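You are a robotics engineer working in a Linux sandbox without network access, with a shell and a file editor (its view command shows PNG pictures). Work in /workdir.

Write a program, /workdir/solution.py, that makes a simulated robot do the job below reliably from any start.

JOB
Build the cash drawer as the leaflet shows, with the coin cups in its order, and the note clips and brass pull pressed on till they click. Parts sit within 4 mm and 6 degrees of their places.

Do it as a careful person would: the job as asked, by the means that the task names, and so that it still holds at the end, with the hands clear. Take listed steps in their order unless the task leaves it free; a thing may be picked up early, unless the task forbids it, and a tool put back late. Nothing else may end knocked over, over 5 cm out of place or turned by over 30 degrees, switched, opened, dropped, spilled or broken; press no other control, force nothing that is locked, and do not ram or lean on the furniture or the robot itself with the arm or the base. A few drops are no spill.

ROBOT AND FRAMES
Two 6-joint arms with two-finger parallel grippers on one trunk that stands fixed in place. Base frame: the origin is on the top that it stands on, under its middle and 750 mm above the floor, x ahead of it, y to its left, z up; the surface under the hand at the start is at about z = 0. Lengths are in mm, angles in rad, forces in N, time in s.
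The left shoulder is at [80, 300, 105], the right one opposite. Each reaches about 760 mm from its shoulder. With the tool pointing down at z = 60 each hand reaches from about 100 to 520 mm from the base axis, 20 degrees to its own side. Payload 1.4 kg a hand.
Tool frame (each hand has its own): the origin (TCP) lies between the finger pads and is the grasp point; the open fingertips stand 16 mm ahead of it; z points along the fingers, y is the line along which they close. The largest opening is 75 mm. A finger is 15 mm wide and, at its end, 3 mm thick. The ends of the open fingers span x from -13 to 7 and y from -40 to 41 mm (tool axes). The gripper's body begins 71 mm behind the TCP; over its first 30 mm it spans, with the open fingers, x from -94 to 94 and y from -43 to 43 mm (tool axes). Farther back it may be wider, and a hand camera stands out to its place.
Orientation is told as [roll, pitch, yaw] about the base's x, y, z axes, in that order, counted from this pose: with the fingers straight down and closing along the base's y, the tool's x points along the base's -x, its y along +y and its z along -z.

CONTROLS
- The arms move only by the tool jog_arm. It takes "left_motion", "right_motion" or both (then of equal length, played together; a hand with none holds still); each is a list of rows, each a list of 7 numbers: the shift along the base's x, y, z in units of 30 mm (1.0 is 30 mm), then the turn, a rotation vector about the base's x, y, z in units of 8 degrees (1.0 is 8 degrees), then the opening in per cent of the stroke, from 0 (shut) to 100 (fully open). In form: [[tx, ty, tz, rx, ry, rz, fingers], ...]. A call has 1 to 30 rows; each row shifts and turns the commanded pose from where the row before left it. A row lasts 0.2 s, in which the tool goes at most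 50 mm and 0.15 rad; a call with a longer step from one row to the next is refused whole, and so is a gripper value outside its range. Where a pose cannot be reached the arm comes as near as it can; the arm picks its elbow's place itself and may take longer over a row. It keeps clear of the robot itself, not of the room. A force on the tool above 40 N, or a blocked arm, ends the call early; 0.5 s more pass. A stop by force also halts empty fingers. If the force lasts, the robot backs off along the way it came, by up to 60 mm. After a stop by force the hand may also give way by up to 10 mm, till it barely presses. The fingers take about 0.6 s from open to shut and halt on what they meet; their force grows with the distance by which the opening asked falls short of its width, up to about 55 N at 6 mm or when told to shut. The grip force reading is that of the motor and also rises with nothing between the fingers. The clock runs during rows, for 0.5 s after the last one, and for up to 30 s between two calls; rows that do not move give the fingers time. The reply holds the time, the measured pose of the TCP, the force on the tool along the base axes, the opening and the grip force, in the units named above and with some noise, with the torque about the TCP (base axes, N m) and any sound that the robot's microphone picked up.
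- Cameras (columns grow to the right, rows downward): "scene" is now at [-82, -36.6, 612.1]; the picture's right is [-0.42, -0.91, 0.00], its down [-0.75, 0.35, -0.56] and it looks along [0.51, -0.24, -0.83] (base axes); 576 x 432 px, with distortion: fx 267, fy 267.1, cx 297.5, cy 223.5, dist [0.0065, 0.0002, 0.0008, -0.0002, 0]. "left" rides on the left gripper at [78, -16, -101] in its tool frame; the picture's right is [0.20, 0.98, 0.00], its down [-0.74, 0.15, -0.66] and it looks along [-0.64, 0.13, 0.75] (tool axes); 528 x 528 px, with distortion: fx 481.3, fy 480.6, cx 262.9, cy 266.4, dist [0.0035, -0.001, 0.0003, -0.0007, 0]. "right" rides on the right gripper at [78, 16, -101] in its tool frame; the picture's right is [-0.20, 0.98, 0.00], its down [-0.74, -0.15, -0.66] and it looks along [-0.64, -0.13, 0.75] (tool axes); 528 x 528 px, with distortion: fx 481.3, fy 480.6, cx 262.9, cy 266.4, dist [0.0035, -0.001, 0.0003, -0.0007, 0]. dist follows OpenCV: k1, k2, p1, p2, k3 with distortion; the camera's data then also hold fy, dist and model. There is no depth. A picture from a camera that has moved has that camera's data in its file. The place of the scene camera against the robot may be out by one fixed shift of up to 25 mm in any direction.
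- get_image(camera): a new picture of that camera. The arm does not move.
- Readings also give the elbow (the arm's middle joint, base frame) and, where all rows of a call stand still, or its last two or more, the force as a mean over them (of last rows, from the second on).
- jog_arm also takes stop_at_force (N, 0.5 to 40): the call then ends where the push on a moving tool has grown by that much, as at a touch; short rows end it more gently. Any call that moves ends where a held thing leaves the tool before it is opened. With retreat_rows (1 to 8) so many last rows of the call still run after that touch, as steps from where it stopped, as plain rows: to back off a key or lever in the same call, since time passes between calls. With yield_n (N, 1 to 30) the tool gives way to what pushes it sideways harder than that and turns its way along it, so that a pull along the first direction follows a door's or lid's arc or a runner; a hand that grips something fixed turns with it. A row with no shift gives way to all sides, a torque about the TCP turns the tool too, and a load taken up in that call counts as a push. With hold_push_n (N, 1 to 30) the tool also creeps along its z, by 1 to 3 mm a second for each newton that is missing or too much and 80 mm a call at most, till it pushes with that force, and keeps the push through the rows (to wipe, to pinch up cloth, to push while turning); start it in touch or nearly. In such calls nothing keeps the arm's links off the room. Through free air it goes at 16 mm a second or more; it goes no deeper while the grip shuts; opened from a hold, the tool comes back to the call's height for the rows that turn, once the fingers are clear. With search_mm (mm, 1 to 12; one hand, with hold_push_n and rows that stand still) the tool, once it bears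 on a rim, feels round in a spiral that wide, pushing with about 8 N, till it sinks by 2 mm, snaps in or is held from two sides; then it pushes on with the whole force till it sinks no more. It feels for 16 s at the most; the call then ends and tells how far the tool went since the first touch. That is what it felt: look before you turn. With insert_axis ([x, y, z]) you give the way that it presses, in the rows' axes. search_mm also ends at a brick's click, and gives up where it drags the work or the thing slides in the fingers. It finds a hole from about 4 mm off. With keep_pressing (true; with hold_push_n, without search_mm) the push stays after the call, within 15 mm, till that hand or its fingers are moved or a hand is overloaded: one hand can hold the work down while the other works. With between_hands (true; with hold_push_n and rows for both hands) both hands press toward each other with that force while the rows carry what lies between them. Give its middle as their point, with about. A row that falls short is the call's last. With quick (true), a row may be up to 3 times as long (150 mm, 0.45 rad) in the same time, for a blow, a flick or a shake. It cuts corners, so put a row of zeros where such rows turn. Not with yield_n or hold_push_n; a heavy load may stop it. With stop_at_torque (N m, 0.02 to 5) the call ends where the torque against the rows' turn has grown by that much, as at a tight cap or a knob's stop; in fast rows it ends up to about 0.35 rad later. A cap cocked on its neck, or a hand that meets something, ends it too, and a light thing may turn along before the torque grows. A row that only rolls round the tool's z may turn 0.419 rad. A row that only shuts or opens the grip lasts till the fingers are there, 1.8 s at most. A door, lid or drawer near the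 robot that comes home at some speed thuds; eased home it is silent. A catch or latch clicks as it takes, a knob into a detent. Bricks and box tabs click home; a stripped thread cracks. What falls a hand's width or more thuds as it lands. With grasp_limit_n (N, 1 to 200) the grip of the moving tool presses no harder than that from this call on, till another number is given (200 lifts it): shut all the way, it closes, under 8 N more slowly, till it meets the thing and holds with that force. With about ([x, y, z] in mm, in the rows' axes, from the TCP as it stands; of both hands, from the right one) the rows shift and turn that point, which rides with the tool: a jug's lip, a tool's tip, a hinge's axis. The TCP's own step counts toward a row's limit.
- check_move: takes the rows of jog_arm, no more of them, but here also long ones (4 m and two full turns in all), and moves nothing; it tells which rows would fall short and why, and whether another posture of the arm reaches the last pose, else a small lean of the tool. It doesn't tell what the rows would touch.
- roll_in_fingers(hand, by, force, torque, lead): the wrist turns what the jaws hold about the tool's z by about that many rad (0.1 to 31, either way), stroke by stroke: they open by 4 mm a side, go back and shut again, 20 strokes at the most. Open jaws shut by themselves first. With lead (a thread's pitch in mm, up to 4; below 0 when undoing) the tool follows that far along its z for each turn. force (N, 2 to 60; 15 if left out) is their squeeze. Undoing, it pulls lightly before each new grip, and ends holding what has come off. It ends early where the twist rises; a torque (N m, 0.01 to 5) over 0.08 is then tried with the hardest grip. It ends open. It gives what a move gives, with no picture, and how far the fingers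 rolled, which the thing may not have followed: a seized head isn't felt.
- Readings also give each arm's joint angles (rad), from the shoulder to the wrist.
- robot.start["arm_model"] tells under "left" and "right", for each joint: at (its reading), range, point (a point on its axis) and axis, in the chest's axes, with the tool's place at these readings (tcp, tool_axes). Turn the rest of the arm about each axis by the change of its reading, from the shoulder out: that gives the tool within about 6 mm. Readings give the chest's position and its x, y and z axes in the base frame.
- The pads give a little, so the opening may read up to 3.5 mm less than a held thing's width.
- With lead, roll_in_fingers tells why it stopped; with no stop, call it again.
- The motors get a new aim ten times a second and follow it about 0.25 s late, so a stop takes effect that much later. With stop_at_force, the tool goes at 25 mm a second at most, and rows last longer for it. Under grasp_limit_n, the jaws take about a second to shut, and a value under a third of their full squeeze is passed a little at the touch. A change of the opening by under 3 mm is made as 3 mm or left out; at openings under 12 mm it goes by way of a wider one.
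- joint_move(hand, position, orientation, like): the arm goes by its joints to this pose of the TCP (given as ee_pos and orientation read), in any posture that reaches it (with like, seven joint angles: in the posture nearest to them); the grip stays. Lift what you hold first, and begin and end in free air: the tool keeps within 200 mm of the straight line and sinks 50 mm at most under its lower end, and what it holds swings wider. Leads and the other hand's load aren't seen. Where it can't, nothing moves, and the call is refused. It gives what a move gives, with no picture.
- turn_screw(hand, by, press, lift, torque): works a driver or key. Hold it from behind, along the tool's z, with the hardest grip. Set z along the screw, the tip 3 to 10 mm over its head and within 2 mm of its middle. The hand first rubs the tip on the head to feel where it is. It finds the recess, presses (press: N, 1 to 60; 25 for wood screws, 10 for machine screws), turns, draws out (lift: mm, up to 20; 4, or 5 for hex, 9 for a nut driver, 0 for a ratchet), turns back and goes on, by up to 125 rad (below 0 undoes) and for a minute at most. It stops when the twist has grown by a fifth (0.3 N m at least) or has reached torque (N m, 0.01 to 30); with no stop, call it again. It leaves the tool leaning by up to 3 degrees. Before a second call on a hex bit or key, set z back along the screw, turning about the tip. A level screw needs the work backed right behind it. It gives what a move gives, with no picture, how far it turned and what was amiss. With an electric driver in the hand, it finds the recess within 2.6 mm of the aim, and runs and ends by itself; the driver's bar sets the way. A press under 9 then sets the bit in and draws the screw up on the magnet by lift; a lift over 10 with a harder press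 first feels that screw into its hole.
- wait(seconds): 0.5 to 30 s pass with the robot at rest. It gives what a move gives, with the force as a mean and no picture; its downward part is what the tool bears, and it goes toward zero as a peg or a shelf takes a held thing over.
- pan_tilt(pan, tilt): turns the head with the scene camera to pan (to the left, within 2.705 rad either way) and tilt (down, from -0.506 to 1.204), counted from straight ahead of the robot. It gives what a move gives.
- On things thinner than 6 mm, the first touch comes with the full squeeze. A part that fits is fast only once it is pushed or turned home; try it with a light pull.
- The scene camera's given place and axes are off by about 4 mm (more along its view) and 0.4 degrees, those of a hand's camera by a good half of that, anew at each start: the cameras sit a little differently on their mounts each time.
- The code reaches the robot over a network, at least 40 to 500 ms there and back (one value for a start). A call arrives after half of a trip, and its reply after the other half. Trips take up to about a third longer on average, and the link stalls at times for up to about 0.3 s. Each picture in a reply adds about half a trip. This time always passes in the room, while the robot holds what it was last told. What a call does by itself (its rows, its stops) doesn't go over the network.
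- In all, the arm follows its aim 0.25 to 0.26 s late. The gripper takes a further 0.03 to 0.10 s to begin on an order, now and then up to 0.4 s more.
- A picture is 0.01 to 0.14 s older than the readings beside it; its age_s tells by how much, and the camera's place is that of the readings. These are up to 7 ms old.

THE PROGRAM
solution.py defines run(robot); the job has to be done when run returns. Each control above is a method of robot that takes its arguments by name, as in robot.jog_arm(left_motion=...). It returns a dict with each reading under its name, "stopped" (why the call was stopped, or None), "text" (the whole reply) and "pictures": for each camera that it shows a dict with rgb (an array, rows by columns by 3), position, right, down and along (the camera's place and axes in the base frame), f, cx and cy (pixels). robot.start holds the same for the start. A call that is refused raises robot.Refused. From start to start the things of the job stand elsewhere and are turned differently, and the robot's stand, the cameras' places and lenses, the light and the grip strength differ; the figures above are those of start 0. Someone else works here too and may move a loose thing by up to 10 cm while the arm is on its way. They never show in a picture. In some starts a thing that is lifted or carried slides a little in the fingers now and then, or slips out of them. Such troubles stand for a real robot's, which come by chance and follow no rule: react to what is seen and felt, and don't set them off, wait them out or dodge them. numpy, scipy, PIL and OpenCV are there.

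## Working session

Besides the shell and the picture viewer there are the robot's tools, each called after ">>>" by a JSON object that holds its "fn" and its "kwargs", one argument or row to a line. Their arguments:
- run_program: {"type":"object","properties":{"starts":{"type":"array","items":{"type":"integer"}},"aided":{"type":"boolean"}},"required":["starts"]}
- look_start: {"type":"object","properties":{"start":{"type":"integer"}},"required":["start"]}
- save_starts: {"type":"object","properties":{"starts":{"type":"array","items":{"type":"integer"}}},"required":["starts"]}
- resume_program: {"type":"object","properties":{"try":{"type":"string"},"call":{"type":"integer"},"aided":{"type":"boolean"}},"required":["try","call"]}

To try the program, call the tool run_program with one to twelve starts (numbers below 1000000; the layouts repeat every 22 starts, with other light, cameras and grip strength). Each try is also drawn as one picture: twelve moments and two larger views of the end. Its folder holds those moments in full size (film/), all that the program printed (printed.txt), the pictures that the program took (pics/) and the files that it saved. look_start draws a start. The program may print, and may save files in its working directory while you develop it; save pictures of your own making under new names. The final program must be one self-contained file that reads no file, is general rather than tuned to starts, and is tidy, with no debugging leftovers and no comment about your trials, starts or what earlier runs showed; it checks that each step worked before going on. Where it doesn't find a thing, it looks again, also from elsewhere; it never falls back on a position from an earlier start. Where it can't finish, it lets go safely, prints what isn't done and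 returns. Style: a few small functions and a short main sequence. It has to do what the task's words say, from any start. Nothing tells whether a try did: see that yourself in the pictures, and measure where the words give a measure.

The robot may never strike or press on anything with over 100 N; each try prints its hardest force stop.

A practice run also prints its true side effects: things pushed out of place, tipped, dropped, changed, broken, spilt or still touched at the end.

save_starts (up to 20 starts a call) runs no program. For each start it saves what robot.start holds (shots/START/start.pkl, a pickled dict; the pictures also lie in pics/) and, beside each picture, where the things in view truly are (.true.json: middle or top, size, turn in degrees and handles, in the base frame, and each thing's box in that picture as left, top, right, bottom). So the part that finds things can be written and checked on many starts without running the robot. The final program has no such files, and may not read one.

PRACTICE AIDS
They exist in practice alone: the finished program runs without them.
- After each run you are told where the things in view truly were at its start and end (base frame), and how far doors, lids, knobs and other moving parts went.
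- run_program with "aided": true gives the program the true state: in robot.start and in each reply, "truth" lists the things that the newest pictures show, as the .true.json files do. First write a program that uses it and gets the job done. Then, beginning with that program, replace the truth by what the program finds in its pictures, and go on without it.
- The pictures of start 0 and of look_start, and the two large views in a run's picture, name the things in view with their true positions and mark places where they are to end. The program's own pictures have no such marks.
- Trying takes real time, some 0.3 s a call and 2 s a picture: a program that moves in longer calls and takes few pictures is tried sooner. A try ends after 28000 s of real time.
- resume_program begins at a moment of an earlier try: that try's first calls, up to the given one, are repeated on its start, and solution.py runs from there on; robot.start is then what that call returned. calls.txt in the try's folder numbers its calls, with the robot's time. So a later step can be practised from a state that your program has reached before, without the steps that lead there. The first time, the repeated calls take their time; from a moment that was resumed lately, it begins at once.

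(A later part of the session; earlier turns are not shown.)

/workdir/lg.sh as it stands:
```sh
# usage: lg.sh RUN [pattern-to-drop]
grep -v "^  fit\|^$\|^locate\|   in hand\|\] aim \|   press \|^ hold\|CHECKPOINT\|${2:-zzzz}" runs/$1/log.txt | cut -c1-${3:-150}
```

>>> {"fn": "run_program", "kwargs": {
  "starts": [8,14,18,11,2,6,1,3]
}}

```text
start 8: the program ran to its end; ended at 2927 s after 1339 calls; force stops 0; side effects: none; picture: runs/030_start8/film.png
truly, at the start (base frame, mm): notched cross rail middle [346.0, -510.0, 23.0], turned -90.0 degrees; drawer divider middle [270.0, -510.0, 29.0], turned -90.0 degrees; drawer divider middle [308.0, -510.0, 29.0], turned -90.0 degrees; grooved back board middle [388.0, -510.0, 32.0], turned -90.0 degrees; oak drawer front middle [440.0, -510.0, 41.0], turned -90.0 degrees; coin cup middle [245.0, 202.0, 27.0], turned -26.0 degrees; coin cup middle [67.0, -90.0, 27.0], turned 28.0 degrees; coin cup middle [292.0, 47.0, 27.0], turned -84.0 degrees; coin cup middle [190.0, 51.0, 27.0], turned -116.0 degrees; coin cup middle [318.0, 121.0, 27.0], turned 10.0 degrees; coin cup middle [160.0, -40.0, 27.0], turned 150.0 degrees; note clip middle [135.0, 160.0, 13.0], turned 156.0 degrees; note clip middle [426.0, 150.0, 34.0], turned -90.0 degrees; note clip middle [426.0, 100.0, 34.0], turned -90.0 degrees; brass edge pull middle [409.0, 43.0, 23.0], turned -90.0 degrees; yellow plug middle [331.0, 330.0, 7.0], turned -90.0 degrees
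truly, at the end (base frame, mm): notched cross rail middle [298.0, -167.0, 25.0], turned -90.0 degrees; drawer divider middle [334.0, -213.0, 31.0], turned 0.0 degrees; drawer divider middle [334.0, -121.0, 31.0], turned 0.0 degrees; grooved back board middle [433.0, -167.0, 34.0], turned -90.0 degrees; oak drawer front middle [227.0, -166.0, 42.0], turned -90.0 degrees; coin cup middle [266.0, -52.0, 35.0], turned -90.0 degrees; coin cup middle [265.0, -97.0, 35.0], turned -90.0 degrees; coin cup middle [267.0, -187.0, 35.0], turned -90.0 degrees; coin cup middle [204.0, 150.0, 27.0], turned 143.0 degrees; coin cup middle [318.0, 121.0, 27.0], turned 10.0 degrees; coin cup middle [160.0, -40.0, 27.0], turned 150.0 degrees; note clip middle [135.0, 160.0, 13.0], turned 156.0 degrees; note clip middle [426.0, 150.0, 34.0], turned -90.0 degrees; note clip middle [426.0, 100.0, 34.0], turned -90.0 degrees; brass edge pull middle [409.0, 43.0, 23.0], turned -90.0 degrees; blue lead middle [238.0, 455.0, 3.0]
Not fitted: red cup, green cup, blue cup, black cup, note clip, note clip, note clip, brass pull
END t=2926 calls=1339 real=3165 cpu=615

start 14: the program ran to its end; ended at 84 s after 34 calls; force stops 0; side effects: none; picture: runs/030_start14/film.png
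truly, at the start (base frame, mm): notched cross rail middle [346.0, -560.0, 23.0], turned -90.0 degrees; drawer divider middle [270.0, -560.0, 29.0], turned -90.0 degrees; drawer divider middle [308.0, -560.0, 29.0], turned -90.0 degrees; grooved back board middle [388.0, -560.0, 32.0], turned -90.0 degrees; oak drawer front middle [440.0, -560.0, 41.0], turned -90.0 degrees; coin cup middle [96.0, 94.0, 27.0], turned 99.0 degrees; coin cup middle [107.0, -14.0, 27.0], turned -43.0 degrees; coin cup middle [321.0, -9.0, 27.0], turned -89.0 degrees; coin cup middle [293.0, 146.0, 27.0], turned 99.0 degrees; coin cup middle [123.0, -176.0, 27.0], turned 33.0 degrees; coin cup middle [197.0, 16.0, 27.0], turned -78.0 degrees; note clip middle [426.0, 150.0, 34.0], turned -90.0 degrees; note clip middle [421.0, 30.0, 13.0], turned 23.0 degrees; note clip middle [303.0, 62.0, 13.0], turned 107.0 degrees; brass edge pull middle [363.0, 223.0, 14.0], turned 53.0 degrees; yellow plug middle [331.0, 280.0, 7.0], turned -90.0 degrees
truly, at the end (base frame, mm): notched cross rail middle [346.0, -560.0, 23.0], turned -90.0 degrees; drawer divider middle [270.0, -560.0, 29.0], turned -90.0 degrees; drawer divider middle [308.0, -560.0, 29.0], turned -90.0 degrees; grooved back board middle [388.0, -560.0, 32.0], turned -90.0 degrees; oak drawer front middle [440.0, -560.0, 41.0], turned -90.0 degrees; coin cup middle [96.0, 94.0, 27.0], turned 99.0 degrees; coin cup middle [107.0, -14.0, 27.0], turned -43.0 degrees; coin cup middle [321.0, -9.0, 27.0], turned -89.0 degrees; coin cup middle [293.0, 146.0, 27.0], turned 99.0 degrees; coin cup middle [123.0, -176.0, 27.0], turned 33.0 degrees; coin cup middle [197.0, 16.0, 27.0], turned -78.0 degrees; note clip middle [426.0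, 150.0, 34.0], turned -90.0 degrees; note clip middle [421.0, 30.0, 13.0], turned 23.0 degrees; note clip middle [303.0, 62.0, 13.0], turned 107.0 degrees; brass edge pull middle [363.0, 223.0, 14.0], turned 53.0 degrees; cash drawer leaflet middle [590.0, -460.0, 133.0], turned -88.0 degrees
TypeError: unsupported operand type(s) for -: 'float' and 'NoneType'
END t=84 calls=34 real=76 cpu=12

start 18: the program ran to its end; ended at 3061 s after 1648 calls; force stops 1, the hardest at 48 N; side effects: none; picture: runs/030_start18/film.png
truly, at the start (base frame, mm): notched cross rail middle [346.0, -560.0, 23.0], turned -90.0 degrees; drawer divider middle [270.0, -560.0, 29.0], turned -90.0 degrees; drawer divider middle [308.0, -560.0, 29.0], turned -90.0 degrees; grooved back board middle [388.0, -560.0, 32.0], turned -90.0 degrees; oak drawer front middle [440.0, -560.0, 41.0], turned -90.0 degrees; coin cup middle [312.0, 105.0, 27.0], turned -48.0 degrees; coin cup middle [157.0, 166.0, 27.0], turned -93.0 degrees; coin cup middle [336.0, -12.0, 27.0], turned -93.0 degrees; coin cup middle [159.0, -307.0, 27.0], turned -127.0 degrees; coin cup middle [256.0, 8.0, 27.0], turned 179.0 degrees; coin cup middle [94.0, 46.0, 27.0], turned -166.0 degrees; note clip middle [398.0, 50.0, 13.0], turned 94.0 degrees; note clip middle [438.0, 145.0, 35.0], turned -38.0 degrees; note clip middle [112.0, -131.0, 13.0], turned 172.0 degrees; brass edge pull middle [409.0, -7.0, 23.0], turned -90.0 degrees; yellow plug middle [331.0, 280.0, 7.0], turned -90.0 degrees
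truly, at the end (base frame, mm): notched cross rail middle [296.0, -216.0, 25.0], turned -90.0 degrees; drawer divider middle [332.0, -262.0, 31.0], turned 0.0 degrees; drawer divider middle [332.0, -170.0, 31.0], turned 0.0 degrees; grooved back board middle [431.0, -216.0, 34.0], turned -90.0 degrees; oak drawer front middle [225.0, -216.0, 42.0], turned -90.0 degrees; coin cup middle [264.0, -103.0, 35.0], turned -90.0 degrees; coin cup middle [265.0, -147.0, 35.0], turned -90.0 degrees; coin cup middle [264.0, -196.0, 35.0], turned -90.0 degrees; coin cup middle [265.0, -238.0, 35.0], turned -90.0 degrees; coin cup middle [265.0, -286.0, 35.0], turned -90.0 degrees; coin cup middle [265.0, -328.0, 35.0], turned -90.0 degrees; note clip middle [81.0, 77.0, 8.0], turned -139.0 degrees; note clip middle [392.0, -215.0, 44.0], turned -90.0 degrees; note clip middle [356.0, 18.0, 13.0], turned 152.0 degrees; brass edge pull middle [409.0, -8.0, 23.0], turned -91.0 degrees; blue lead middle [238.0, 405.0, 3.0]
Not fitted: note clip, note clip, brass pull
END t=3061 calls=1648 real=3373 cpu=484

start 11: the program ran to its end; ended at 79 s after 32 calls; force stops 0; side effects: none; picture: runs/030_start11/film.png
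truly, at the start (base frame, mm): notched cross rail middle [346.0, -560.0, 23.0], turned -90.0 degrees; drawer divider middle [270.0, -560.0, 29.0], turned -90.0 degrees; drawer divider middle [308.0, -560.0, 29.0], turned -90.0 degrees; grooved back board middle [388.0, -560.0, 32.0], turned -90.0 degrees; oak drawer front middle [440.0, -560.0, 41.0], turned -90.0 degrees; coin cup middle [332.0, 127.0, 27.0], turned -116.0 degrees; coin cup middle [231.0, -8.0, 27.0], turned -26.0 degrees; coin cup middle [165.0, -136.0, 27.0], turned 60.0 degrees; coin cup middle [32.0, -95.0, 27.0], turned 46.0 degrees; coin cup middle [126.0, 3.0, 27.0], turned -119.0 degrees; coin cup middle [325.0, 7.0, 27.0], turned -107.0 degrees; note clip middle [442.0, 164.0, 33.0], turned -11.0 degrees; note clip middle [205.0, 108.0, 13.0], turned 151.0 degrees; note clip middle [426.0, 50.0, 34.0], turned -90.0 degrees; brass edge pull middle [409.0, -7.0, 23.0], turned -90.0 degrees; yellow plug middle [331.0, 280.0, 7.0], turned -90.0 degrees
truly, at the end (base frame, mm): notched cross rail middle [346.0, -560.0, 23.0], turned -90.0 degrees; drawer divider middle [270.0, -560.0, 29.0], turned -90.0 degrees; drawer divider middle [308.0, -560.0, 29.0], turned -90.0 degrees; grooved back board middle [388.0, -560.0, 32.0], turned -90.0 degrees; oak drawer front middle [440.0, -560.0, 41.0], turned -90.0 degrees; coin cup middle [332.0, 127.0, 27.0], turned -116.0 degrees; coin cup middle [231.0, -8.0, 27.0], turned -26.0 degrees; coin cup middle [165.0, -136.0, 27.0], turned 60.0 degrees; coin cup middle [32.0, -95.0, 27.0], turned 46.0 degrees; coin cup middle [126.0, 3.0, 27.0], turned -119.0 degrees; coin cup middle [325.0, 7.0, 27.0], turned -107.0 degrees; note clip middle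 [442.0, 164.0, 33.0], turned -11.0 degrees; note clip middle [205.0, 108.0, 13.0], turned 151.0 degrees; note clip middle [426.0, 50.0, 34.0], turned -90.0 degrees; brass edge pull middle [409.0, -7.0, 23.0], turned -90.0 degrees; cash drawer leaflet middle [592.0, -498.0, 133.0], turned -89.0 degrees
TypeError: unsupported operand type(s) for -: 'float' and 'NoneType'
END t=79 calls=32 real=76 cpu=13

start 2: the program ran to its end; ended at 21 s after 8 calls; force stops 0; side effects: none; picture: runs/030_start2/film.png
truly, at the start (base frame, mm): notched cross rail middle [296.0, -510.0, 23.0], turned -90.0 degrees; drawer divider middle [220.0, -510.0, 29.0], turned -90.0 degrees; drawer divider middle [258.0, -510.0, 29.0], turned -90.0 degrees; grooved back board middle [338.0, -510.0, 32.0], turned -90.0 degrees; oak drawer front middle [390.0, -510.0, 41.0], turned -90.0 degrees; coin cup middle [114.0, 41.0, 27.0], turned 51.0 degrees; coin cup middle [181.0, 185.0, 27.0], turned 17.0 degrees; coin cup middle [-13.0, 106.0, 27.0], turned -19.0 degrees; coin cup middle [69.0, -122.0, 27.0], turned -69.0 degrees; coin cup middle [282.0, 151.0, 27.0], turned -31.0 degrees; coin cup middle [240.0, 68.0, 27.0], turned -87.0 degrees; note clip middle [376.0, 200.0, 34.0], turned -90.0 degrees; note clip middle [376.0, 150.0, 34.0], turned -90.0 degrees; note clip middle [349.0, 34.0, 13.0], turned 72.0 degrees; brass edge pull middle [287.0, 258.0, 9.0], turned 177.0 degrees; yellow plug middle [290.0, 330.0, 7.0], turned -93.0 degrees
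truly, at the end (base frame, mm): notched cross rail middle [296.0, -510.0, 23.0], turned -90.0 degrees; drawer divider middle [220.0, -510.0, 29.0], turned -90.0 degrees; drawer divider middle [258.0, -510.0, 29.0], turned -90.0 degrees; grooved back board middle [338.0, -510.0, 32.0], turned -90.0 degrees; oak drawer front middle [390.0, -510.0, 41.0], turned -90.0 degrees; coin cup middle [114.0, 41.0, 27.0], turned 51.0 degrees; coin cup middle [181.0, 185.0, 27.0], turned 17.0 degrees; coin cup middle [-13.0, 106.0, 27.0], turned -19.0 degrees; coin cup middle [69.0, -122.0, 27.0], turned -69.0 degrees; coin cup middle [282.0, 151.0, 27.0], turned -31.0 degrees; coin cup middle [240.0, 68.0, 27.0], turned -87.0 degrees; note clip middle [376.0, 200.0, 34.0], turned -90.0 degrees; note clip middle [376.0, 150.0, 34.0], turned -90.0 degrees; note clip middle [349.0, 34.0, 13.0], turned 72.0 degrees; brass edge pull middle [287.0, 258.0, 9.0], turned 177.0 degrees; blue lead middle [188.0, 455.0, 3.0]
Not fitted: back board, cross rail, divider, divider, oak front, red cup, green cup, blue cup, yellow cup, black cup, white cup, note clip, note clip, note clip, brass pull
END t=20 calls=8 real=21 cpu=4

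start 6: the program ran to its end; ended at 2241 s after 768 calls; force stops 0; side effects: none; picture: runs/030_start6/film.png
truly, at the start (base frame, mm): notched cross rail middle [346.0, -460.0, 23.0], turned -90.0 degrees; drawer divider middle [270.0, -460.0, 29.0], turned -90.0 degrees; drawer divider middle [308.0, -460.0, 29.0], turned -90.0 degrees; grooved back board middle [388.0, -460.0, 32.0], turned -90.0 degrees; oak drawer front middle [440.0, -460.0, 41.0], turned -90.0 degrees; coin cup middle [329.0, 237.0, 27.0], turned -95.0 degrees; coin cup middle [121.0, -117.0, 27.0], turned 5.0 degrees; coin cup middle [191.0, -136.0, 27.0], turned -175.0 degrees; coin cup middle [190.0, 246.0, 27.0], turned -63.0 degrees; coin cup middle [147.0, 73.0, 27.0], turned 141.0 degrees; coin cup middle [64.0, 143.0, 27.0], turned 180.0 degrees; note clip middle [239.0, 135.0, 13.0], turned -179.0 degrees; note clip middle [426.0, 200.0, 34.0], turned -90.0 degrees; note clip middle [426.0, 150.0, 34.0], turned -90.0 degrees; brass edge pull middle [409.0, 93.0, 23.0], turned -90.0 degrees; yellow plug middle [331.0, 300.0, 7.0], turned -90.0 degrees
truly, at the end (base frame, mm): notched cross rail middle [347.0, -460.0, 23.0], turned -90.0 degrees; drawer divider middle [270.0, -460.0, 29.0], turned -90.0 degrees; drawer divider middle [309.0, -460.0, 29.0], turned -90.0 degrees; grooved back board middle [431.0, -114.0, 34.0], turned -90.0 degrees; oak drawer front middle [440.0, -460.0, 41.0], turned -90.0 degrees; coin cup middle [329.0, 237.0, 27.0], turned -95.0 degrees; coin cup middle [121.0, -117.0, 27.0], turned 5.0 degrees; coin cup middle [191.0, -136.0, 27.0], turned -175.0 degrees; coin cup middle [190.0, 246.0, 27.0], turned -63.0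 degrees; coin cup middle [147.0, 73.0, 27.0], turned 141.0 degrees; coin cup middle [64.0, 143.0, 27.0], turned 180.0 degrees; note clip middle [239.0, 135.0, 13.0], turned -179.0 degrees; note clip middle [426.0, 200.0, 34.0], turned -90.0 degrees; note clip middle [426.0, 150.0, 34.0], turned -90.0 degrees; brass edge pull middle [409.0, 93.0, 23.0], turned -90.0 degrees; yellow plug middle [331.0, 300.0, 7.0], turned -90.0 degrees
Not fitted: cross rail, divider, divider, oak front, red cup, green cup, blue cup, yellow cup, black cup, white cup, note clip, note clip, note clip, brass pull
END t=2222 calls=685 real=2231 cpu=870

start 1: the program ran to its end; ended at 90 s after 33 calls; force stops 0; side effects: none; picture: runs/030_start1/film.png
truly, at the start (base frame, mm): notched cross rail middle [346.0, -560.0, 23.0], turned -90.0 degrees; drawer divider middle [270.0, -560.0, 29.0], turned -90.0 degrees; drawer divider middle [308.0, -560.0, 29.0], turned -90.0 degrees; grooved back board middle [388.0, -560.0, 32.0], turned -90.0 degrees; oak drawer front middle [141.0, -439.0, 35.0], turned 95.0 degrees; coin cup middle [311.0, 138.0, 27.0], turned 168.0 degrees; coin cup middle [173.0, -68.0, 27.0], turned 92.0 degrees; coin cup middle [107.0, 131.0, 27.0], turned -140.0 degrees; coin cup middle [144.0, -199.0, 27.0], turned 61.0 degrees; coin cup middle [225.0, 77.0, 27.0], turned -93.0 degrees; coin cup middle [88.0, -64.0, 27.0], turned 94.0 degrees; note clip middle [426.0, 150.0, 34.0], turned -90.0 degrees; note clip middle [426.0, 100.0, 34.0], turned -90.0 degrees; note clip middle [330.0, -7.0, 13.0], turned 86.0 degrees; brass edge pull middle [238.0, 161.0, 9.0], turned 0.0 degrees; yellow plug middle [331.0, 280.0, 7.0], turned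 -90.0 degrees
truly, at the end (base frame, mm): notched cross rail middle [346.0, -560.0, 23.0], turned -90.0 degrees; drawer divider middle [270.0, -560.0, 29.0], turned -90.0 degrees; drawer divider middle [308.0, -560.0, 29.0], turned -90.0 degrees; grooved back board middle [388.0, -560.0, 32.0], turned -90.0 degrees; oak drawer front middle [141.0, -439.0, 35.0], turned 95.0 degrees; coin cup middle [311.0, 138.0, 27.0], turned 168.0 degrees; coin cup middle [173.0, -68.0, 27.0], turned 92.0 degrees; coin cup middle [107.0, 131.0, 27.0], turned -140.0 degrees; coin cup middle [144.0, -199.0, 27.0], turned 61.0 degrees; coin cup middle [225.0, 77.0, 27.0], turned -93.0 degrees; coin cup middle [88.0, -64.0, 27.0], turned 94.0 degrees; note clip middle [426.0, 150.0, 34.0], turned -90.0 degrees; note clip middle [426.0, 100.0, 34.0], turned -90.0 degrees; note clip middle [330.0, -7.0, 13.0], turned 86.0 degrees; brass edge pull middle [238.0, 161.0, 9.0], turned 0.0 degrees; cash drawer leaflet middle [606.0, -394.0, 133.0], turned -85.0 degrees
TypeError: unsupported operand type(s) for -: 'float' and 'NoneType'
END t=89 calls=33 real=82 cpu=12

start 3: the program ran to its end; ended at 73 s after 31 calls; force stops 0; side effects: none; picture: runs/030_start3/film.png
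truly, at the start (base frame, mm): notched cross rail middle [346.0, -360.0, 23.0], turned -90.0 degrees; drawer divider middle [270.0, -360.0, 29.0], turned -90.0 degrees; drawer divider middle [308.0, -360.0, 29.0], turned -90.0 degrees; grooved back board middle [388.0, -360.0, 32.0], turned -90.0 degrees; oak drawer front middle [440.0, -360.0, 41.0], turned -90.0 degrees; coin cup middle [323.0, 330.0, 27.0], turned -13.0 degrees; coin cup middle [138.0, 175.0, 27.0], turned 38.0 degrees; coin cup middle [110.0, -30.0, 27.0], turned -17.0 degrees; coin cup middle [201.0, 259.0, 27.0], turned -103.0 degrees; coin cup middle [455.0, 172.0, 27.0], turned 77.0 degrees; coin cup middle [295.0, 215.0, 27.0], turned -43.0 degrees; note clip middle [426.0, 350.0, 34.0], turned -90.0 degrees; note clip middle [426.0, 300.0, 34.0], turned -90.0 degrees; note clip middle [426.0, 250.0, 34.0], turned -90.0 degrees; brass edge pull middle [180.0, 91.0, 9.0], turned 29.0 degrees; yellow plug middle [331.0, 400.0, 7.0], turned -90.0 degrees
truly, at the end (base frame, mm): notched cross rail middle [346.0, -360.0, 23.0], turned -90.0 degrees; drawer divider middle [270.0, -360.0, 29.0], turned -90.0 degrees; drawer divider middle [308.0, -360.0, 29.0], turned -90.0 degrees; grooved back board middle [388.0, -360.0, 32.0], turned -90.0 degrees; oak drawer front middle [440.0, -360.0, 41.0], turned -90.0 degrees; coin cup middle [323.0, 330.0, 27.0], turned -13.0 degrees; coin cup middle [138.0, 175.0, 27.0], turned 38.0 degrees; coin cup middle [110.0, -30.0, 27.0], turned -17.0 degrees; coin cup middle [201.0, 259.0, 27.0], turned -103.0 degrees; coin cup middle [295.0, 215.0, 27.0], turned -43.0 degrees; note clip middle [426.0, 350.0, 34.0], turned -90.0 degrees; note clip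 middle [426.0, 300.0, 34.0], turned -90.0 degrees; note clip middle [426.0, 250.0, 34.0], turned -90.0 degrees; brass edge pull middle [180.0, 91.0, 9.0], turned 29.0 degrees; cash drawer case middle [339.0, -15.0, 30.0], turned -90.0 degrees; cash drawer leaflet middle [611.0, -254.0, 133.0], turned -89.0 degrees
TypeError: unsupported operand type(s) for -: 'float' and 'NoneType'
END t=73 calls=31 real=72 cpu=12
```

```bash
cd /workdir; tail -22 runs/030_start14/log.txt | cut -c1-170; echo; cat runs/030_start2/log.txt | cut -c1-260; echo; sh lg.sh 030_start6 "weigh\|examine" | cut -c1-140 | head -50
```

```text
    locate(world, part)
    ~~~~~~^^^^^^^^^^^^^
  File "/workdir/dev.py", line 111, in g
    out=f(*a,**k)
  File "/workdir/sol.py", line 1282, in locate
    if not part.known or part.failed or not confirm(world, part):
                                            ~~~~~~~^^^^^^^^^^^^^
  File "/workdir/dev.py", line 111, in g
    out=f(*a,**k)
  File "/workdir/sol.py", line 1211, in confirm
    if sees(world, view, part) and looks_right(world, view, part, part.pose) and norm(part.middle - before) < 15:
                                   ~~~~~~~~~~~^^^^^^^^^^^^^^^^^^^^^^^^^^^^^^
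  File "/workdir/sol.py", line 1154, in looks_right
    found = colour_found(world, view, part, T)
  File "/workdir/sol.py", line 1149, in colour_found
    return colour_shares(world, view)[part.colour][v, u]
           ~~~~~~~~~~~~~^^^^^^^^^^^^^
  File "/workdir/sol.py", line 1061, in colour_shares
    colour = cv2.GaussianBlur(view.colour, (0, 0), 0.7) - world.table_colour
             ~~~~~~~~~~~~~~~~~~~~~~~~~~~~~~~~~~~~~~~~~~~^~~~~~~~~~~~~~~~~~~~
TypeError: unsupported operand type(s) for -: 'float' and 'NoneType'
END t=84 calls=34 real=76 cpu=12

  fit 6 cam 17.9mm 0.16deg 0.2s jig 0.79/24 d17.3/0.1, case 0.83/54, rack 0.76/11 d0.7/0.0, clip ho 0.85/27, back bo 0.79/31 d0.6/0.4, cross r 0.77/11, divider 0.84/7, divider 0.63/5, oak fro 0.82/27 d0.6/0.4
  fit 8 cam 0.2mm 0.03deg 0.3s jig 0.83/23, case 0.83/54, rack 0.78/13, clip ho 0.85/15, back bo 0.77/31, cross r 0.73/12, divider 0.80/7, divider 0.78/5, oak fro 0.80/28
  fit 8 cam 4.0mm 0.33deg 0.2s leaflet 0.77/114 d5.7/0.0
Stopped: no hand can see the place
Not fitted: back board, cross rail, divider, divider, oak front, red cup, green cup, blue cup, yellow cup, black cup, white cup, note clip, note clip, note clip, brass pull
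END t=20 calls=8 real=21 cpu=4

  right b [ 0.92 -4.65 -2.78] d [-0.23  0.13 -0.53  0.8  -1.77  0.44] k [ 0.02  1.01 -0.03 -0.59  0.11 -0.14] mount [ 0.56  1.24 -1.53 -0.01
  left b [ 8.2   0.67 -5.24] d [-0.32 -0.81  0.45  1.53 -0.9   1.83] k [ 0.14  0.61 -0.43 -0.14 -0.22 -0.  ] mount [-1.41 -0.39 -0.31  0.15 
LOCATED back board [32] (389.2 -460.2 32.2 | 0.06 -0.15 0.15)
LOCATED cross rail [34] (347.3 -460.4 23.0 | 0.08 -0.66 0.15)
LOCATED divider [36] (309.1 -460.4 29.1 | 0.32 0.18 -89.77)
LOCATED divider [38] (271.1 -460.3 28.9 | -0.03 0.24 -89.81)
LOCATED oak front [40] (441.4 -460.1 40.8 | 0.04 -0.36 0.09)
LOCATED red cup [45] (190.6 -133.7 -0.1 | 0.34 0.18 -84.84)
LOCATED green cup [50] (189.1 244.7 -0.1 | 0.25 0.02 27.26)
LOCATED blue cup [55] (143.7 73.6 0.0 | -0.34 -0.08 -129.33)
LOCATED yellow cup [60] (118.8 -114.8 0.2 | -0.30 -0.36 95.68)
LOCATED black cup [68] (63.0 143.7 -0.4 | -0.23 -0.16 -90.29)
LOCATED white cup [74] (328.5 238.0 -0.3 | -0.35 -0.16 -4.60)
LOCATED brass pull [76] (414.8 93.4 29.6 | -0.07 -0.13 -0.11)
LOCATED note clip [78] (465.5 151.2 50.0 | -0.01 0.14 -0.01)
 NOT CONFIRMED note clip [82]
LOCATED note clip [86] (464.7 201.0 49.9 | -0.37 -0.91 -0.47)
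LOCATED note clip [88] (464.8 201.5 49.8 | -0.12 -0.32 0.06)
LEG back board  right grasp 21 tilt 0 skew 0 -> home tilt 0 1s
   blocked at 2.1 (0.2 1.8 1.2 | 0.34 -0.69 -0.04)
 PLACED [130] True False (0.8 0.6 0.4 | 0.03 -0.03 -0.17) 1.4
LEG cross rail  right grasp 20 tilt 0 skew 0 -> home tilt 0 1s
FOLLOW FAILED from [-0.37  0.16  1.92  1.14  1.64 -1.96] to [-0.37  0.19  1.99  0.95  1.6  -1.96] at [-0.38  0.19  2.    1.05  1.64 -1.95] c
cross rail: the right arm was held back
RECOVER [143] [('left', 75.1, False), ('right', 18.3, False)]
LOCATED cross rail [182] (346.0 -462.0 17.1 | -0.24 0.01 -0.19)
LEG cross rail  right grasp 9 tilt 16 skew 0 -> home tilt 16 0s
FOLLOW FAILED from [-0.73  0.5   1.54  1.32  1.45  0.81] to [-0.71  0.52  1.64  1.15  1.4   0.83] at [-0.73  0.47  1.59  1.27  1.44  0.81] c
cross rail: the right arm was held back
RECOVER [194] [('left', 75.1, False), ('right', 20.6, False)]
LOCATED cross rail [229] (254.1 -645.2 16.8 | 0.72 0.13 93.87)
LEG cross rail  right grasp 20 tilt 1 skew 0 -> home tilt 0 0s
cross rail: the fingers shut to 0.0 mm
RECOVER [243] [('left', 75.1, False), ('right', 0.0, False)]
cross rail: it is nowhere to be seen
RECOVER [350] [('left', 75.1, False), ('right', 75.1, False)]
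cross rail: it is nowhere to be seen
RECOVER [478] [('left', 75.1, False), ('right', 75.1, False)]
LOCATED cross rail [577] (341.9 -486.8 21.3 | 3.53 -14.85 -0.42)
LEG cross rail  right grasp 28 tilt 15 skew 0 -> home tilt 8 0s
FOLLOW FAILED from [-0.42 -0.07  2.23  0.78  1.62 -1.98] to [-0.42 -0.01  2.28  0.58  1.58 -1.99] at [-0.42 -0.01  2.28  0.7   1.62 -1.99] c
cross rail: the right arm was held back
RECOVER [590] [('left', 75.1, False), ('right', 18.8, False)]
   [682] left hand out of reach, approached as far as the arm can: row 12 (row 12: the arm would meet the other arm; short by 21.0 mm and 0.
FOLLOW FAILED from [ 1.17  0.7   0.97  0.99  1.13 -0.25] to [1.64 0.92 0.48 1.07 1.57 0.48] at [1.39 0.74 0.51 1.15 1.33 0.14] cmd [1.64 0.9
TRAVEL FAILED the left arm was held back [682] left [1.39 0.74 0.51 1.15 1.33 0.14] (113.6 -227.2 229.1 | -157.96 37.85 112.42) -> [1.64 0.9
   [683] left hand out of reach, approached as far as the arm can: row 1 (row 1: the arm can't take that pose from this posture; short by 19
FOLLOW FAILED from [1.39 0.74 0.51 1.15 1.33 0.14] to [1.14 0.65 0.8  1.42 1.7  0.4 ] at [1.35 0.8  0.34 1.22 1.33 0.13] cmd [1.14 0.64 0.81
TRAVEL FAILED the left arm was held back [683] left [1.35 0.8  0.34 1.22 1.33 0.13] (135.5 -228.6 243.0 | -157.57 40.01 114.21) -> [1.14 0.6
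   [684] left hand out of reach, approached as far as the arm can: row 1 (row 1: the arm can't take that pose from this posture; short by 21
```

```bash
cd /workdir && awk '/LEG cross rail/{c++} c==1' runs/030_start6/log.txt | head -12 | cut -c1-330; sed -n 134,144p runs/030_start6/calls.txt | cut -c1-150; python - <<'E'
import cv2,numpy as np,glob
fs=sorted(glob.glob('/workdir/runs/030_start6/o01[34]*.jpg'))
print(fs)
ims=[cv2.imread(f) for f in fs if 135<=int(f[-8:-4])<=150][:4]
ims=[cv2.resize(i,(528,528)) for i in ims]
cv2.imwrite('/workdir/tmp/a.png',np.hstack(ims[:3]))
E
```

```text
LEG cross rail  right grasp 20 tilt 0 skew 0 -> home tilt 0 1s
  fit 136 cam 0.5mm 0.26deg 0.4s jig 0.81/37, case 0.82/4, rack 0.74/73, divider 0.80/80, divider 0.75/52, oak fro 0.70/56
  fit 136 cam 0.2mm 0.04deg 0.1s cross r 0.80/111
  fit 138 cam 0.2mm 0.03deg 0.4s jig 0.78/12, rack 0.76/63, divider 0.44/83, divider 0.66/29, oak fro 0.67/27
  fit 138 cam 0.3mm 0.07deg 0.1s cross r 0.79/125
FOLLOW FAILED from [-0.37  0.16  1.92  1.14  1.64 -1.96] to [-0.37  0.19  1.99  0.95  1.6  -1.96] at [-0.38  0.19  2.    1.05  1.64 -1.95] cmd [-0.37  0.21  2.    0.93  1.59 -1.96] (316.9 -455.6 29.4 | 173.65 0.52 -91.07)
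cross rail: the right arm was held back
RECOVER [143] [('left', 75.1, False), ('right', 18.3, False)]
locate cross rail [147]
 examine [ 344.82 -459.64   22.99] [147]
  fit 149 cam 1.0mm 0.15deg 0.4s jig 0.79/28, case 0.77/4, rack 0.78/155, divider 0.56/61, divider 0.67/44, oak fro 0.81/111
  weigh 149 0.80/133 score 67 rival 64 (346.5 -441.8 18.3 | -0.91 -5.00 -0.23) 
134 337.1 s jog_arm
135 340.8 s jog_arm
136 340.9 s get_image
137 343.6 s jog_arm
138 343.7 s get_image
139 346.1 s jog_arm
140 347.1 s jog_arm
141 348.1 s jog_arm
142 349.1 s jog_arm
143 351.5 s jog_arm
144 353.0 s jog_arm
['/workdir/runs/030_start6/o0130.jpg', '/workdir/runs/030_start6/o0133.jpg', '/workdir/runs/030_start6/o0136.jpg', '/workdir/runs/030_start6/o0138.jpg', '/workdir/runs/030_start6/o0149.jpg']
```

View /workdir/tmp/a.png

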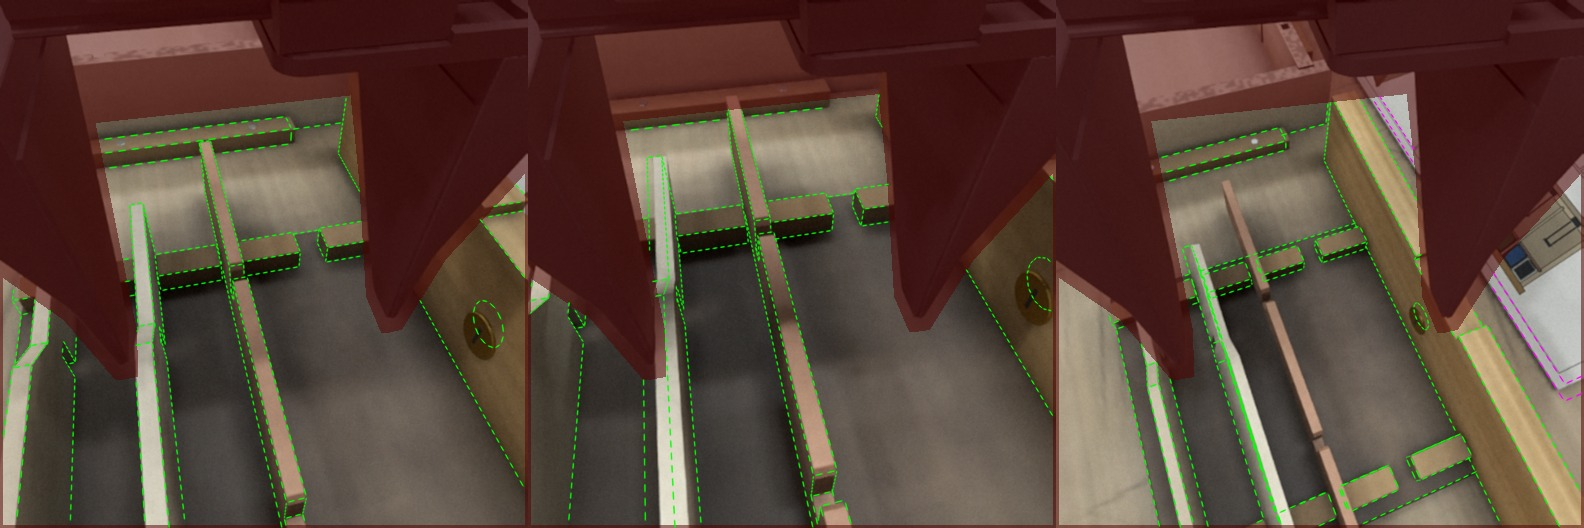

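```bash
cd /workdir && grep -m1 "TRAVEL FAILED" runs/030_start6/log.txt | cut -c150-400;  grep -m1 "out of reach" runs/030_start6/log.txt | cut -c100-400; sh lg.sh 030_start8 "weigh\|examine" | cut -c1-130 | awk '/^LEG/{n=0} /blocked/{n++; if(n>6) next} {print}' | head -90
```

```text
07 1.57 0.48] (0.7 -267.6 147.9 | -159.07 30.87 120.75) room [ 19.13 -15.83]
et the other arm; short by 21.0 mm and 0.035 rad)
  right b [-9.03  4.22 -5.12] d [-0.22 -0.22 -0.63 -1.3   0.82 -2.6 ] k [-0.22  0.81  0.05 -0.55  0.11 -0.06] mount [ 1.45  2.31  
  left b [ 6.01 -3.78 -2.5 ] d [ 0.93  0.18 -0.28  1.41  3.63  1.2 ] k [ 0.04  0.38 -0.37 -0.1   0.25  0.25] mount [ 0.66  1.91  1
LOCATED back board [32] (385.6 -510.9 32.3 | -0.03 -0.09 -0.41)
LOCATED cross rail [34] (343.6 -510.8 22.8 | 0.03 -0.48 -0.39)
LOCATED divider [36] (305.5 -510.6 28.9 | 0.08 -0.04 -90.40)
LOCATED divider [38] (267.4 -510.1 28.9 | 0.00 0.07 -90.41)
LOCATED oak front [40] (437.7 -511.4 40.8 | -0.02 -0.39 -0.42)
LOCATED red cup [45] (292.2 44.8 -0.1 | -0.98 -0.24 6.02)
LOCATED green cup [50] (191.0 49.3 -0.2 | -0.30 -0.27 -26.18)
LOCATED blue cup [55] (320.4 119.2 -0.2 | -0.43 -0.14 99.84)
LOCATED yellow cup [60] (67.7 -89.3 0.1 | -0.22 -0.34 117.83)
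LOCATED black cup [65] (161.8 -41.9 -0.3 | -0.19 -0.19 -119.53)
LOCATED white cup [72] (246.1 200.9 0.1 | 0.34 -0.36 63.07)
LOCATED brass pull [74] (418.3 40.0 29.7 | 0.13 -0.32 -0.55)
LOCATED note clip [76] (468.6 97.7 50.2 | -0.03 0.11 -0.46)
 NOT CONFIRMED note clip [80]
LOCATED note clip [84] (469.6 148.5 47.5 | 0.66 1.14 0.27)
LOCATED note clip [86] (468.4 148.1 49.9 | -0.06 -0.26 -0.39)
LEG back board  right grasp 21 tilt 0 skew 0 -> home tilt 0 1s
   blocked at 0.7 (0.6 0.5 0.5 | 0.07 -0.03 -0.07)
 PLACED [126] True False (0.8 -0.1 0.5 | 0.03 0.09 -0.23) 1.5
LEG cross rail  right grasp 21 tilt 0 skew 0 -> home tilt 0 1s
FOLLOW FAILED from [-0.73  0.46  1.49  1.27  1.59  0.89] to [-0.72  0.5   1.57  1.1   1.56  0.9 ] at [-0.73  0.44  1.52  1.24  1.5
cross rail: the right arm was held back
RECOVER [138] [('left', 75.0, False), ('right', 18.7, False)]
LOCATED cross rail [217] (346.0 -512.7 17.2 | -0.09 0.05 -0.43)
LEG cross rail  right grasp 26 tilt 8 skew 0 -> home tilt 8 0s
FOLLOW FAILED from [-0.45  0.24  1.88  1.07  1.72 -1.97] to [-0.46  0.29  1.94  0.88  1.69 -1.99] at [-0.46  0.22  1.9   1.03  1.7
cross rail: the right arm was held back
RECOVER [230] [('left', 75.0, False), ('right', 20.9, False)]
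LOCATED cross rail [242] (342.8 -512.4 22.0 | -0.21 -11.02 -0.19)
LEG cross rail  right grasp 32 tilt 20 skew 0 -> home tilt 16 0s
FOLLOW FAILED from [-0.44  0.03  2.18  0.72  1.75 -1.94] to [-0.45  0.1   2.22  0.55  1.73 -1.97] at [-0.47  0.1   2.22  0.64  1.7
cross rail: the right arm was held back
RECOVER [255] [('left', 75.0, False), ('right', 18.3, False)]
LOCATED cross rail [269] (343.7 -512.4 17.9 | -0.09 -0.00 -0.17)
LEG cross rail  right grasp 9 tilt 16 skew 0 -> home tilt 16 0s
   blocked at -2.6 (0.2 0.3 -2.7 | -0.03 -0.53 -0.01)
 PLACED [312] True False (0.3 1.2 -1.3 | 0.09 -0.02 -0.12) 2.0
LEG divider  right grasp 12 tilt 1 skew 0 -> home tilt 0 0s
   blocked at 2.5 (1.4 -0.6 0.3 | 0.50 -1.30 -0.19)
 PLACED [352] True False (0.3 -0.1 -0.3 | 0.19 0.06 -0.28) 0.9
LEG divider  right grasp 12 tilt 0 skew 0 -> home tilt 0 0s
   blocked at 17.8 (-1.2 -0.6 16.6 | 0.03 0.70 0.05)
   blocked at 16.7 (-1.1 -1.1 16.6 | 0.24 0.03 0.03)
   blocked at 2.3 (-0.0 -1.3 0.8 | 0.11 -0.86 -0.24)
 PLACED [403] True False (-0.5 -0.8 -0.4 | 0.09 -0.20 -0.13) 1.3
LEG oak front  right grasp 20 tilt 0 skew 0 -> home tilt 0 1s
   blocked at 56.5 (-0.4 -1.7 54.3 | 0.78 -0.26 -0.16)
   blocked at 56.5 (0.6 -1.4 54.4 | 0.75 -0.41 -0.34)
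   blocked at 56.5 (-1.1 -2.5 54.3 | 0.80 0.01 -0.51)
   blocked at 56.8 (1.1 -3.2 54.4 | 0.82 -0.86 -0.17)
   blocked at 56.7 (0.3 -1.6 46.1 | 3.79 0.44 -0.15)
   blocked at 56.8 (3.0 -3.3 54.4 | 0.82 -0.78 -0.31)
oak front: it has swung too far in the fingers
RECOVER [511] [('left', 75.0, False), ('right', 17.8, True)]
LOCATED oak front [523] (233.0 -169.4 95.7 | -0.12 0.28 -2.58)
LEG oak front  right grasp 20 tilt 0 skew 0 -> home tilt 0 0s
   blocked at 56.6 (3.7 -4.3 54.5 | 0.74 0.43 -0.39)
   blocked at 57.8 (2.1 -1.9 47.6 | 3.66 0.14 -0.47)
   blocked at 56.9 (1.7 -2.0 54.4 | 0.89 -0.23 -0.04)
   blocked at 56.5 (4.3 -7.0 54.3 | 0.79 -0.18 -0.77)
   blocked at 56.3 (2.2 -1.5 54.2 | 0.72 -0.55 0.10)
   blocked at 56.6 (3.8 -5.3 54.4 | 0.77 -0.32 -0.86)
oak front: it has swung too far in the fingers
RECOVER [601] [('left', 75.0, False), ('right', 17.6, True)]
LOCATED oak front [612] (236.5 -174.4 95.6 | -0.10 0.32 -0.99)
LEG oak front  right grasp 20 tilt 0 skew 0 -> home tilt 0 0s
   blocked at 55.0 (1.4 -1.3 52.6 | -0.85 -0.30 0.68)
   blocked at 56.3 (2.1 -1.3 54.3 | 0.72 0.01 -0.61)
   blocked at 57.3 (1.2 -2.6 47.9 | 3.39 0.11 -0.13)
   blocked at 57.1 (2.5 -2.6 54.2 | 1.01 -0.52 -0.24)
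   blocked at 56.3 (6.3 -6.4 54.1 | 0.78 -0.08 -0.92)
   blocked at 56.5 (3.0 -2.9 54.2 | 0.80 -0.53 -0.13)
oak front: it has swung too far in the fingers
RECOVER [722] [('left', 75.0, False), ('right', 17.8, True)]
LOCATED oak front [733] (244.7 -177.9 95.7 | -0.10 0.29 -1.93)
LEG oak front  right grasp 20 tilt 0 skew 0 -> home tilt 0 0s
   blocked at 3.4 (-0.1 -0.5 1.0 | 0.84 0.58 0.21)
 PLACED [773] True False (0.2 -0.7 0.5 | 0.34 0.01 0.11) 1.7
LEAFLET ['white', 'yellow', 'red', 'green', 'blue', 'black'] [775]
LEG white cup  left grasp 11 tilt 16 skew 0 -> home tilt 16 0s
   blocked at 1.8 (1.1 -1.1 1.6 | 0.00 -0.34 0.06)
 PLACED [809] True False (0.9 -0.6 -0.9 | 0.04 -0.16 0.13) 1.5
LEG yellow cup  right grasp 4 tilt 8 skew 0 -> home tilt 8 0s
   blocked at 34.7 (4.8 -2.2 34.1 | 1.41 0.15 -0.89)
   blocked at 34.0 (6.9 -4.0 33.0 | 2.46 0.24 -0.64)
   blocked at 32.8 (4.0 -3.2 32.3 | 1.12 0.07 -0.40)
   blocked at 32.4 (0.6 -1.1 31.9 | 1.14 0.32 -0.31)
   blocked at 32.8 (7.0 -4.6 32.3 | 1.40 0.07 -0.59)
```

```bash
cd /workdir && sh lg.sh 030_start18 "weigh\|examine" | cut -c1-130 | awk '/^LEG/{n=0} /blocked/{n++; if(n>4) next} {print}' | sed -n '8,120p'
```

```text
LOCATED red cup [48] (338.2 -12.1 -0.7 | 0.14 -0.69 -2.04)
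LOCATED green cup [56] (157.3 -307.1 -0.5 | -0.01 0.02 -36.74)
LOCATED blue cup [62] (257.0 8.2 -0.2 | 0.54 -0.22 -91.89)
LOCATED yellow cup [69] (157.8 165.7 0.2 | -0.15 0.36 -3.28)
LOCATED black cup [76] (94.3 47.0 -0.0 | 0.24 0.40 -75.86)
LOCATED white cup [82] (312.6 102.9 -0.2 | 0.04 -0.06 41.99)
LOCATED brass pull [84] (416.2 -9.5 29.7 | 0.30 -0.11 0.31)
 NOT CONFIRMED note clip [88]
LOCATED note clip [92] (463.5 174.1 48.0 | -4.73 0.75 52.37)
 NOT CONFIRMED note clip [96]
LOCATED note clip [105] (438.3 64.8 12.8 | -90.00 0.03 2.06)
 NOT CONFIRMED note clip [109]
LOCATED note clip [120] (103.7 -90.2 12.8 | -89.99 0.01 79.76)
LEG back board  right grasp 27 tilt 8 skew 0 -> home tilt 8 1s
   blocked at 0.5 (0.6 -0.5 0.1 | -0.16 -0.31 -0.31)
 PLACED [160] True False (0.8 0.4 0.1 | -0.10 0.19 -0.15) 1.3
LEG cross rail  right grasp 21 tilt 0 skew 0 -> home tilt 0 1s
   blocked at 39.9 (1.3 1.0 33.0 | 2.80 -0.47 -0.02)
   blocked at 9.8 (0.9 1.8 1.5 | -3.37 -0.36 0.09)
   blocked at 3.6 (0.8 3.3 0.5 | -1.28 -0.30 0.27)
 PLACED [212] True False (0.1 1.4 -0.8 | -0.52 -0.05 -0.02) 2.6
LEG divider  right grasp 12 tilt 0 skew 0 -> home tilt 0 0s
   blocked at 17.4 (-1.9 0.9 16.4 | -0.03 -0.59 0.65)
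   blocked at 17.9 (-2.7 1.9 16.3 | -0.33 0.93 0.17)
   blocked at 17.1 (-3.0 1.0 16.4 | -0.05 0.44 0.53)
   blocked at 17.0 (-2.5 0.8 16.3 | 0.26 0.37 0.32)
 PLACED [277] True False (0.2 0.3 -0.6 | -0.00 0.05 -0.23) 0.9
LEG divider  right grasp 12 tilt 0 skew 0 -> home tilt 0 0s
   blocked at 19.0 (-0.4 0.7 16.4 | 0.07 -1.54 0.15)
   blocked at 18.4 (-0.8 0.9 16.3 | 0.09 -1.22 0.43)
   blocked at 19.3 (-1.2 1.1 16.2 | -0.01 -1.79 0.48)
   blocked at 18.1 (-1.6 1.2 16.1 | 0.06 -1.18 0.52)
 PLACED [627] True False (0.2 -0.2 -0.4 | 0.14 -0.06 0.02) 0.6
LEG oak front  right grasp 32 tilt 16 skew 0 -> home tilt 16 1s
   blocked at 55.8 (-0.7 -0.6 53.9 | 0.63 -0.44 -0.26)
   blocked at 56.3 (-0.3 -0.1 53.9 | 0.84 -0.33 -0.25)
   blocked at 56.0 (-1.3 -0.3 54.0 | 0.71 0.29 0.00)
   blocked at 55.9 (0.0 -1.0 54.0 | 0.67 -0.55 -0.38)
oak front: it does not go in
RECOVER [955] [('left', 75.0, False), ('right', 17.8, True)]
LOCATED oak front [967] (242.2 -202.6 95.0 | -0.22 0.29 1.34)
LEG oak front  right grasp 20 tilt 0 skew 0 -> home tilt 0 0s
   blocked at 53.7 (-0.6 0.8 53.3 | -0.07 -1.21 0.02)
   blocked at 54.4 (0.1 0.9 53.0 | -0.43 -1.39 0.27)
   blocked at 44.5 (-0.3 0.9 39.7 | 1.72 0.27 0.15)
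   blocked at 2.2 (-0.4 0.8 1.2 | 0.37 0.27 0.37)
 PLACED [1027] True False (0.6 0.7 0.6 | 0.01 0.24 0.00) 1.2
LEAFLET ['white', 'yellow', 'red', 'green', 'blue', 'black'] [1029]
LEG white cup  left grasp 13 tilt 24 skew 0 -> home tilt 24 0s
   blocked at -0.5 (0.9 -1.2 -0.7 | -0.54 -0.05 0.25)
 PLACED [1062] True False (0.9 -0.8 -0.9 | 0.09 -0.15 0.49) 1.8
LEG yellow cup  right grasp 0 tilt 24 skew 0 -> home tilt 24 0s
   blocked at 0.5 (0.7 -0.0 0.2 | -0.26 0.39 -0.38)
 PLACED [1095] True False (1.0 0.1 -0.9 | -0.26 -0.08 -0.35) 1.6
LEG red cup  right grasp 4 tilt 8 skew 0 -> home tilt 8 0s
   blocked at -0.2 (0.7 -2.0 -0.4 | -0.30 -0.12 -0.49)
 PLACED [1127] True False (0.4 -0.5 -2.3 | 0.39 0.19 -0.26) 2.8
LEG green cup  right grasp 4 tilt 8 skew 0 -> home tilt 8 0s
   blocked at 0.6 (0.7 0.8 0.1 | 1.17 0.07 -0.01)
 PLACED [1160] True False (0.8 0.1 -1.2 | 0.48 0.09 -0.11) 1.7
LEG blue cup  right grasp 6 tilt 0 skew 0 -> home tilt 0 0s
   blocked at 34.4 (3.4 -0.5 33.9 | -0.04 -1.04 -0.11)
   blocked at -0.1 (0.9 1.0 -0.3 | 0.45 -0.22 0.42)
 PLACED [1205] True False (1.0 0.6 -0.4 | -0.25 -0.23 -0.03) 1.3
LEG black cup  right grasp 8 tilt 8 skew 0 -> home tilt 8 0s
black cup: the hand does not get to it
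RECOVER [1219] [('left', 74.8, False), ('right', 14.7, False)]
LOCATED black cup [1227] (95.5 46.6 0.0 | -0.07 0.38 -76.26)
LEG black cup  right grasp 9 tilt 8 skew 0 -> home tilt 8 0s
   blocked at -0.0 (0.9 1.4 -0.1 | 0.23 0.00 -0.14)
 PLACED [1265] True False (0.5 1.0 -1.4 | 0.09 -0.04 -0.24) 1.9
LEG note clip  left grasp 3 tilt 32 skew 0 -> (210.0 65.0 10.0 | 0.00 25.70 158.45) 2s
LEG note clip  left grasp 27 tilt 15 skew 0 -> PASS home tilt 8 3s
   [1295] left hand out of reach, approached as far as the arm can: row 2 (row 2: the arm would meet the robot's body; short by 4.
note clip: the hand does not get to it
RECOVER [1304] [('left', 19.6, False), ('right', 74.8, False)]
   [1309] left hand out of reach, approached as far as the arm can: row 3 (row 3: joint 4 at its end (1 is at the shoulder); short
FOLLOW FAILED from [1.47 0.75 0.82 1.3  1.65 0.35] to [1.47 0.73 0.81 1.51 1.53 0.36] at [1.48 0.74 0.72 1.51 1.58 0.36] cmd [1.47
TRAVEL FAILED the left arm was held back [1309] left [1.48 0.74 0.72 1.51 1.58 0.36] (101.0 -117.5 136.1 | 179.66 5.69 120.18) -> 
FOLLOW FAILED from [1.48 0.74 0.72 1.51 1.58 0.36] to [-1.75  0.    1.55  1.1   1.57  0.36] at [-1.71 -0.09  1.59  1.08  1.62  0.3
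TRAVEL FAILED the left arm was held back [1311] left [-1.71 -0.09  1.59  1.08  1.62  0.38] (42.1 609.4 208.9 | -171.03 26.88 -51.7
note clip: the left arm was held back
RECOVER [1311] [('left', 75.0, False), ('right', 74.8, False)]
LOCATED note clip [1317] (103.7 -90.9 12.8 | -89.98 -0.08 80.80)
LEG note clip  left grasp 25 tilt 0 skew 0 -> PASS home tilt 8 0s
   [1323] left hand out of reach, approached as far as the arm can: row 7 (row 7: joint 4 at its end (1 is at the shoulder); short
FOLLOW FAILED from [-1.72 -0.09  1.59  1.08  1.62  0.38] to [ 0.89  0.5   1.36  1.19  1.53 -1.57] at [ 0.75  0.44  0.88  1.48  1.4
TRAVEL FAILED the left arm was held back [1323] left [ 0.75  0.44  0.88  1.48  1.47 -1.5 ] (400.5 39.8 220.7 | 165.83 5.71 54.23) 
note clip: the left arm was held back
RECOVER [1323] [('left', 75.0, False), ('right', 74.8, False)]
   [1324] left hand out of reach, approached as far as the arm can: row 1 (row 1: joint 4 at its end (1 is at the shoulder); short
LOCATED note clip [1328] (438.2 64.9 13.1 | -90.02 0.03 1.99)
LEG note clip  left grasp 25 tilt 0 skew 0 -> PASS home tilt 8 0s
note clip: it does not show in the hand
RECOVER [1348] [('left', 6.6, True), ('right', 74.8, False)]
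FOLLOW FAILED from [ 0.9   0.53  1.19  1.48  1.53 -1.57] to [1.29 0.19 1.85 1.02 1.52 0.44] at [1.28 0.16 1.93 0.95 1.48 0.42] cmd
TRAVEL FAILED the left arm was held back [1351] left [1.28 0.16 1.93 0.95 1.48 0.42] (125.8 32.8 51.0 | -177.11 -0.21 134.96) -> [
LOCATED note clip [1359] (54.7 105.9 19.5 | -179.99 -39.17 131.77)
LEG note clip  left grasp 27 tilt 15 skew 0 -> PASS home tilt 8 2s
FOLLOW FAILED from [-1.79  0.06  1.51  1.13  1.52 -0.86] to [1.45 0.74 0.96 1.12 1.64 0.36] at [1.45 0.63 1.11 1.01 1.59 0.35] cmd
TRAVEL FAILED the left arm was held back [1365] left [1.45 0.63 1.11 1.01 1.59 0.35] (118.0 -161.7 86.1 | -175.55 17.31 122.08) ->
note clip: the left arm was held back
RECOVER [1365] [('left', 74.8, False), ('right', 74.8, False)]
LOCATED note clip [1371] (103.1 -91.3 13.0 | -89.92 -0.05 80.85)
LEG note clip  right grasp 8 tilt 17 skew 0 -> home tilt 8 0s
   blocked at -0.1 (1.4 -0.5 -0.1 | -0.01 -0.58 -0.10)
   [1409] heard: snap
 PLACED [1414] True True (0.4 -0.5 -0.5 | 0.02 0.25 -0.01) 0.9
LEG note clip ASIDE right grasp 24 tilt 0 skew 0 -> (250.0 25.0 12.9 | -90.00 0.00 -67.19) 6s
LEG note clip ASIDE left grasp 24 tilt 0 skew 0 -> (405.0 105.0 12.9 | -90.00 0.00 -12.33) 4s
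FOLLOW FAILED from [-1.8   0.01  1.56  1.06  1.51 -0.02] to [1.03 0.02 1.98 1.06 1.53 0.49] at [ 1.01 -0.01  2.06  1.    1.5   0.4
TRAVEL FAILED the left arm was held back [1445] left [ 1.01 -0.01  2.06  1.    1.5   0.48] (173.6 89.6 66.3 | -177.74 -0.10 153.62
note clip: the left arm was held back
```

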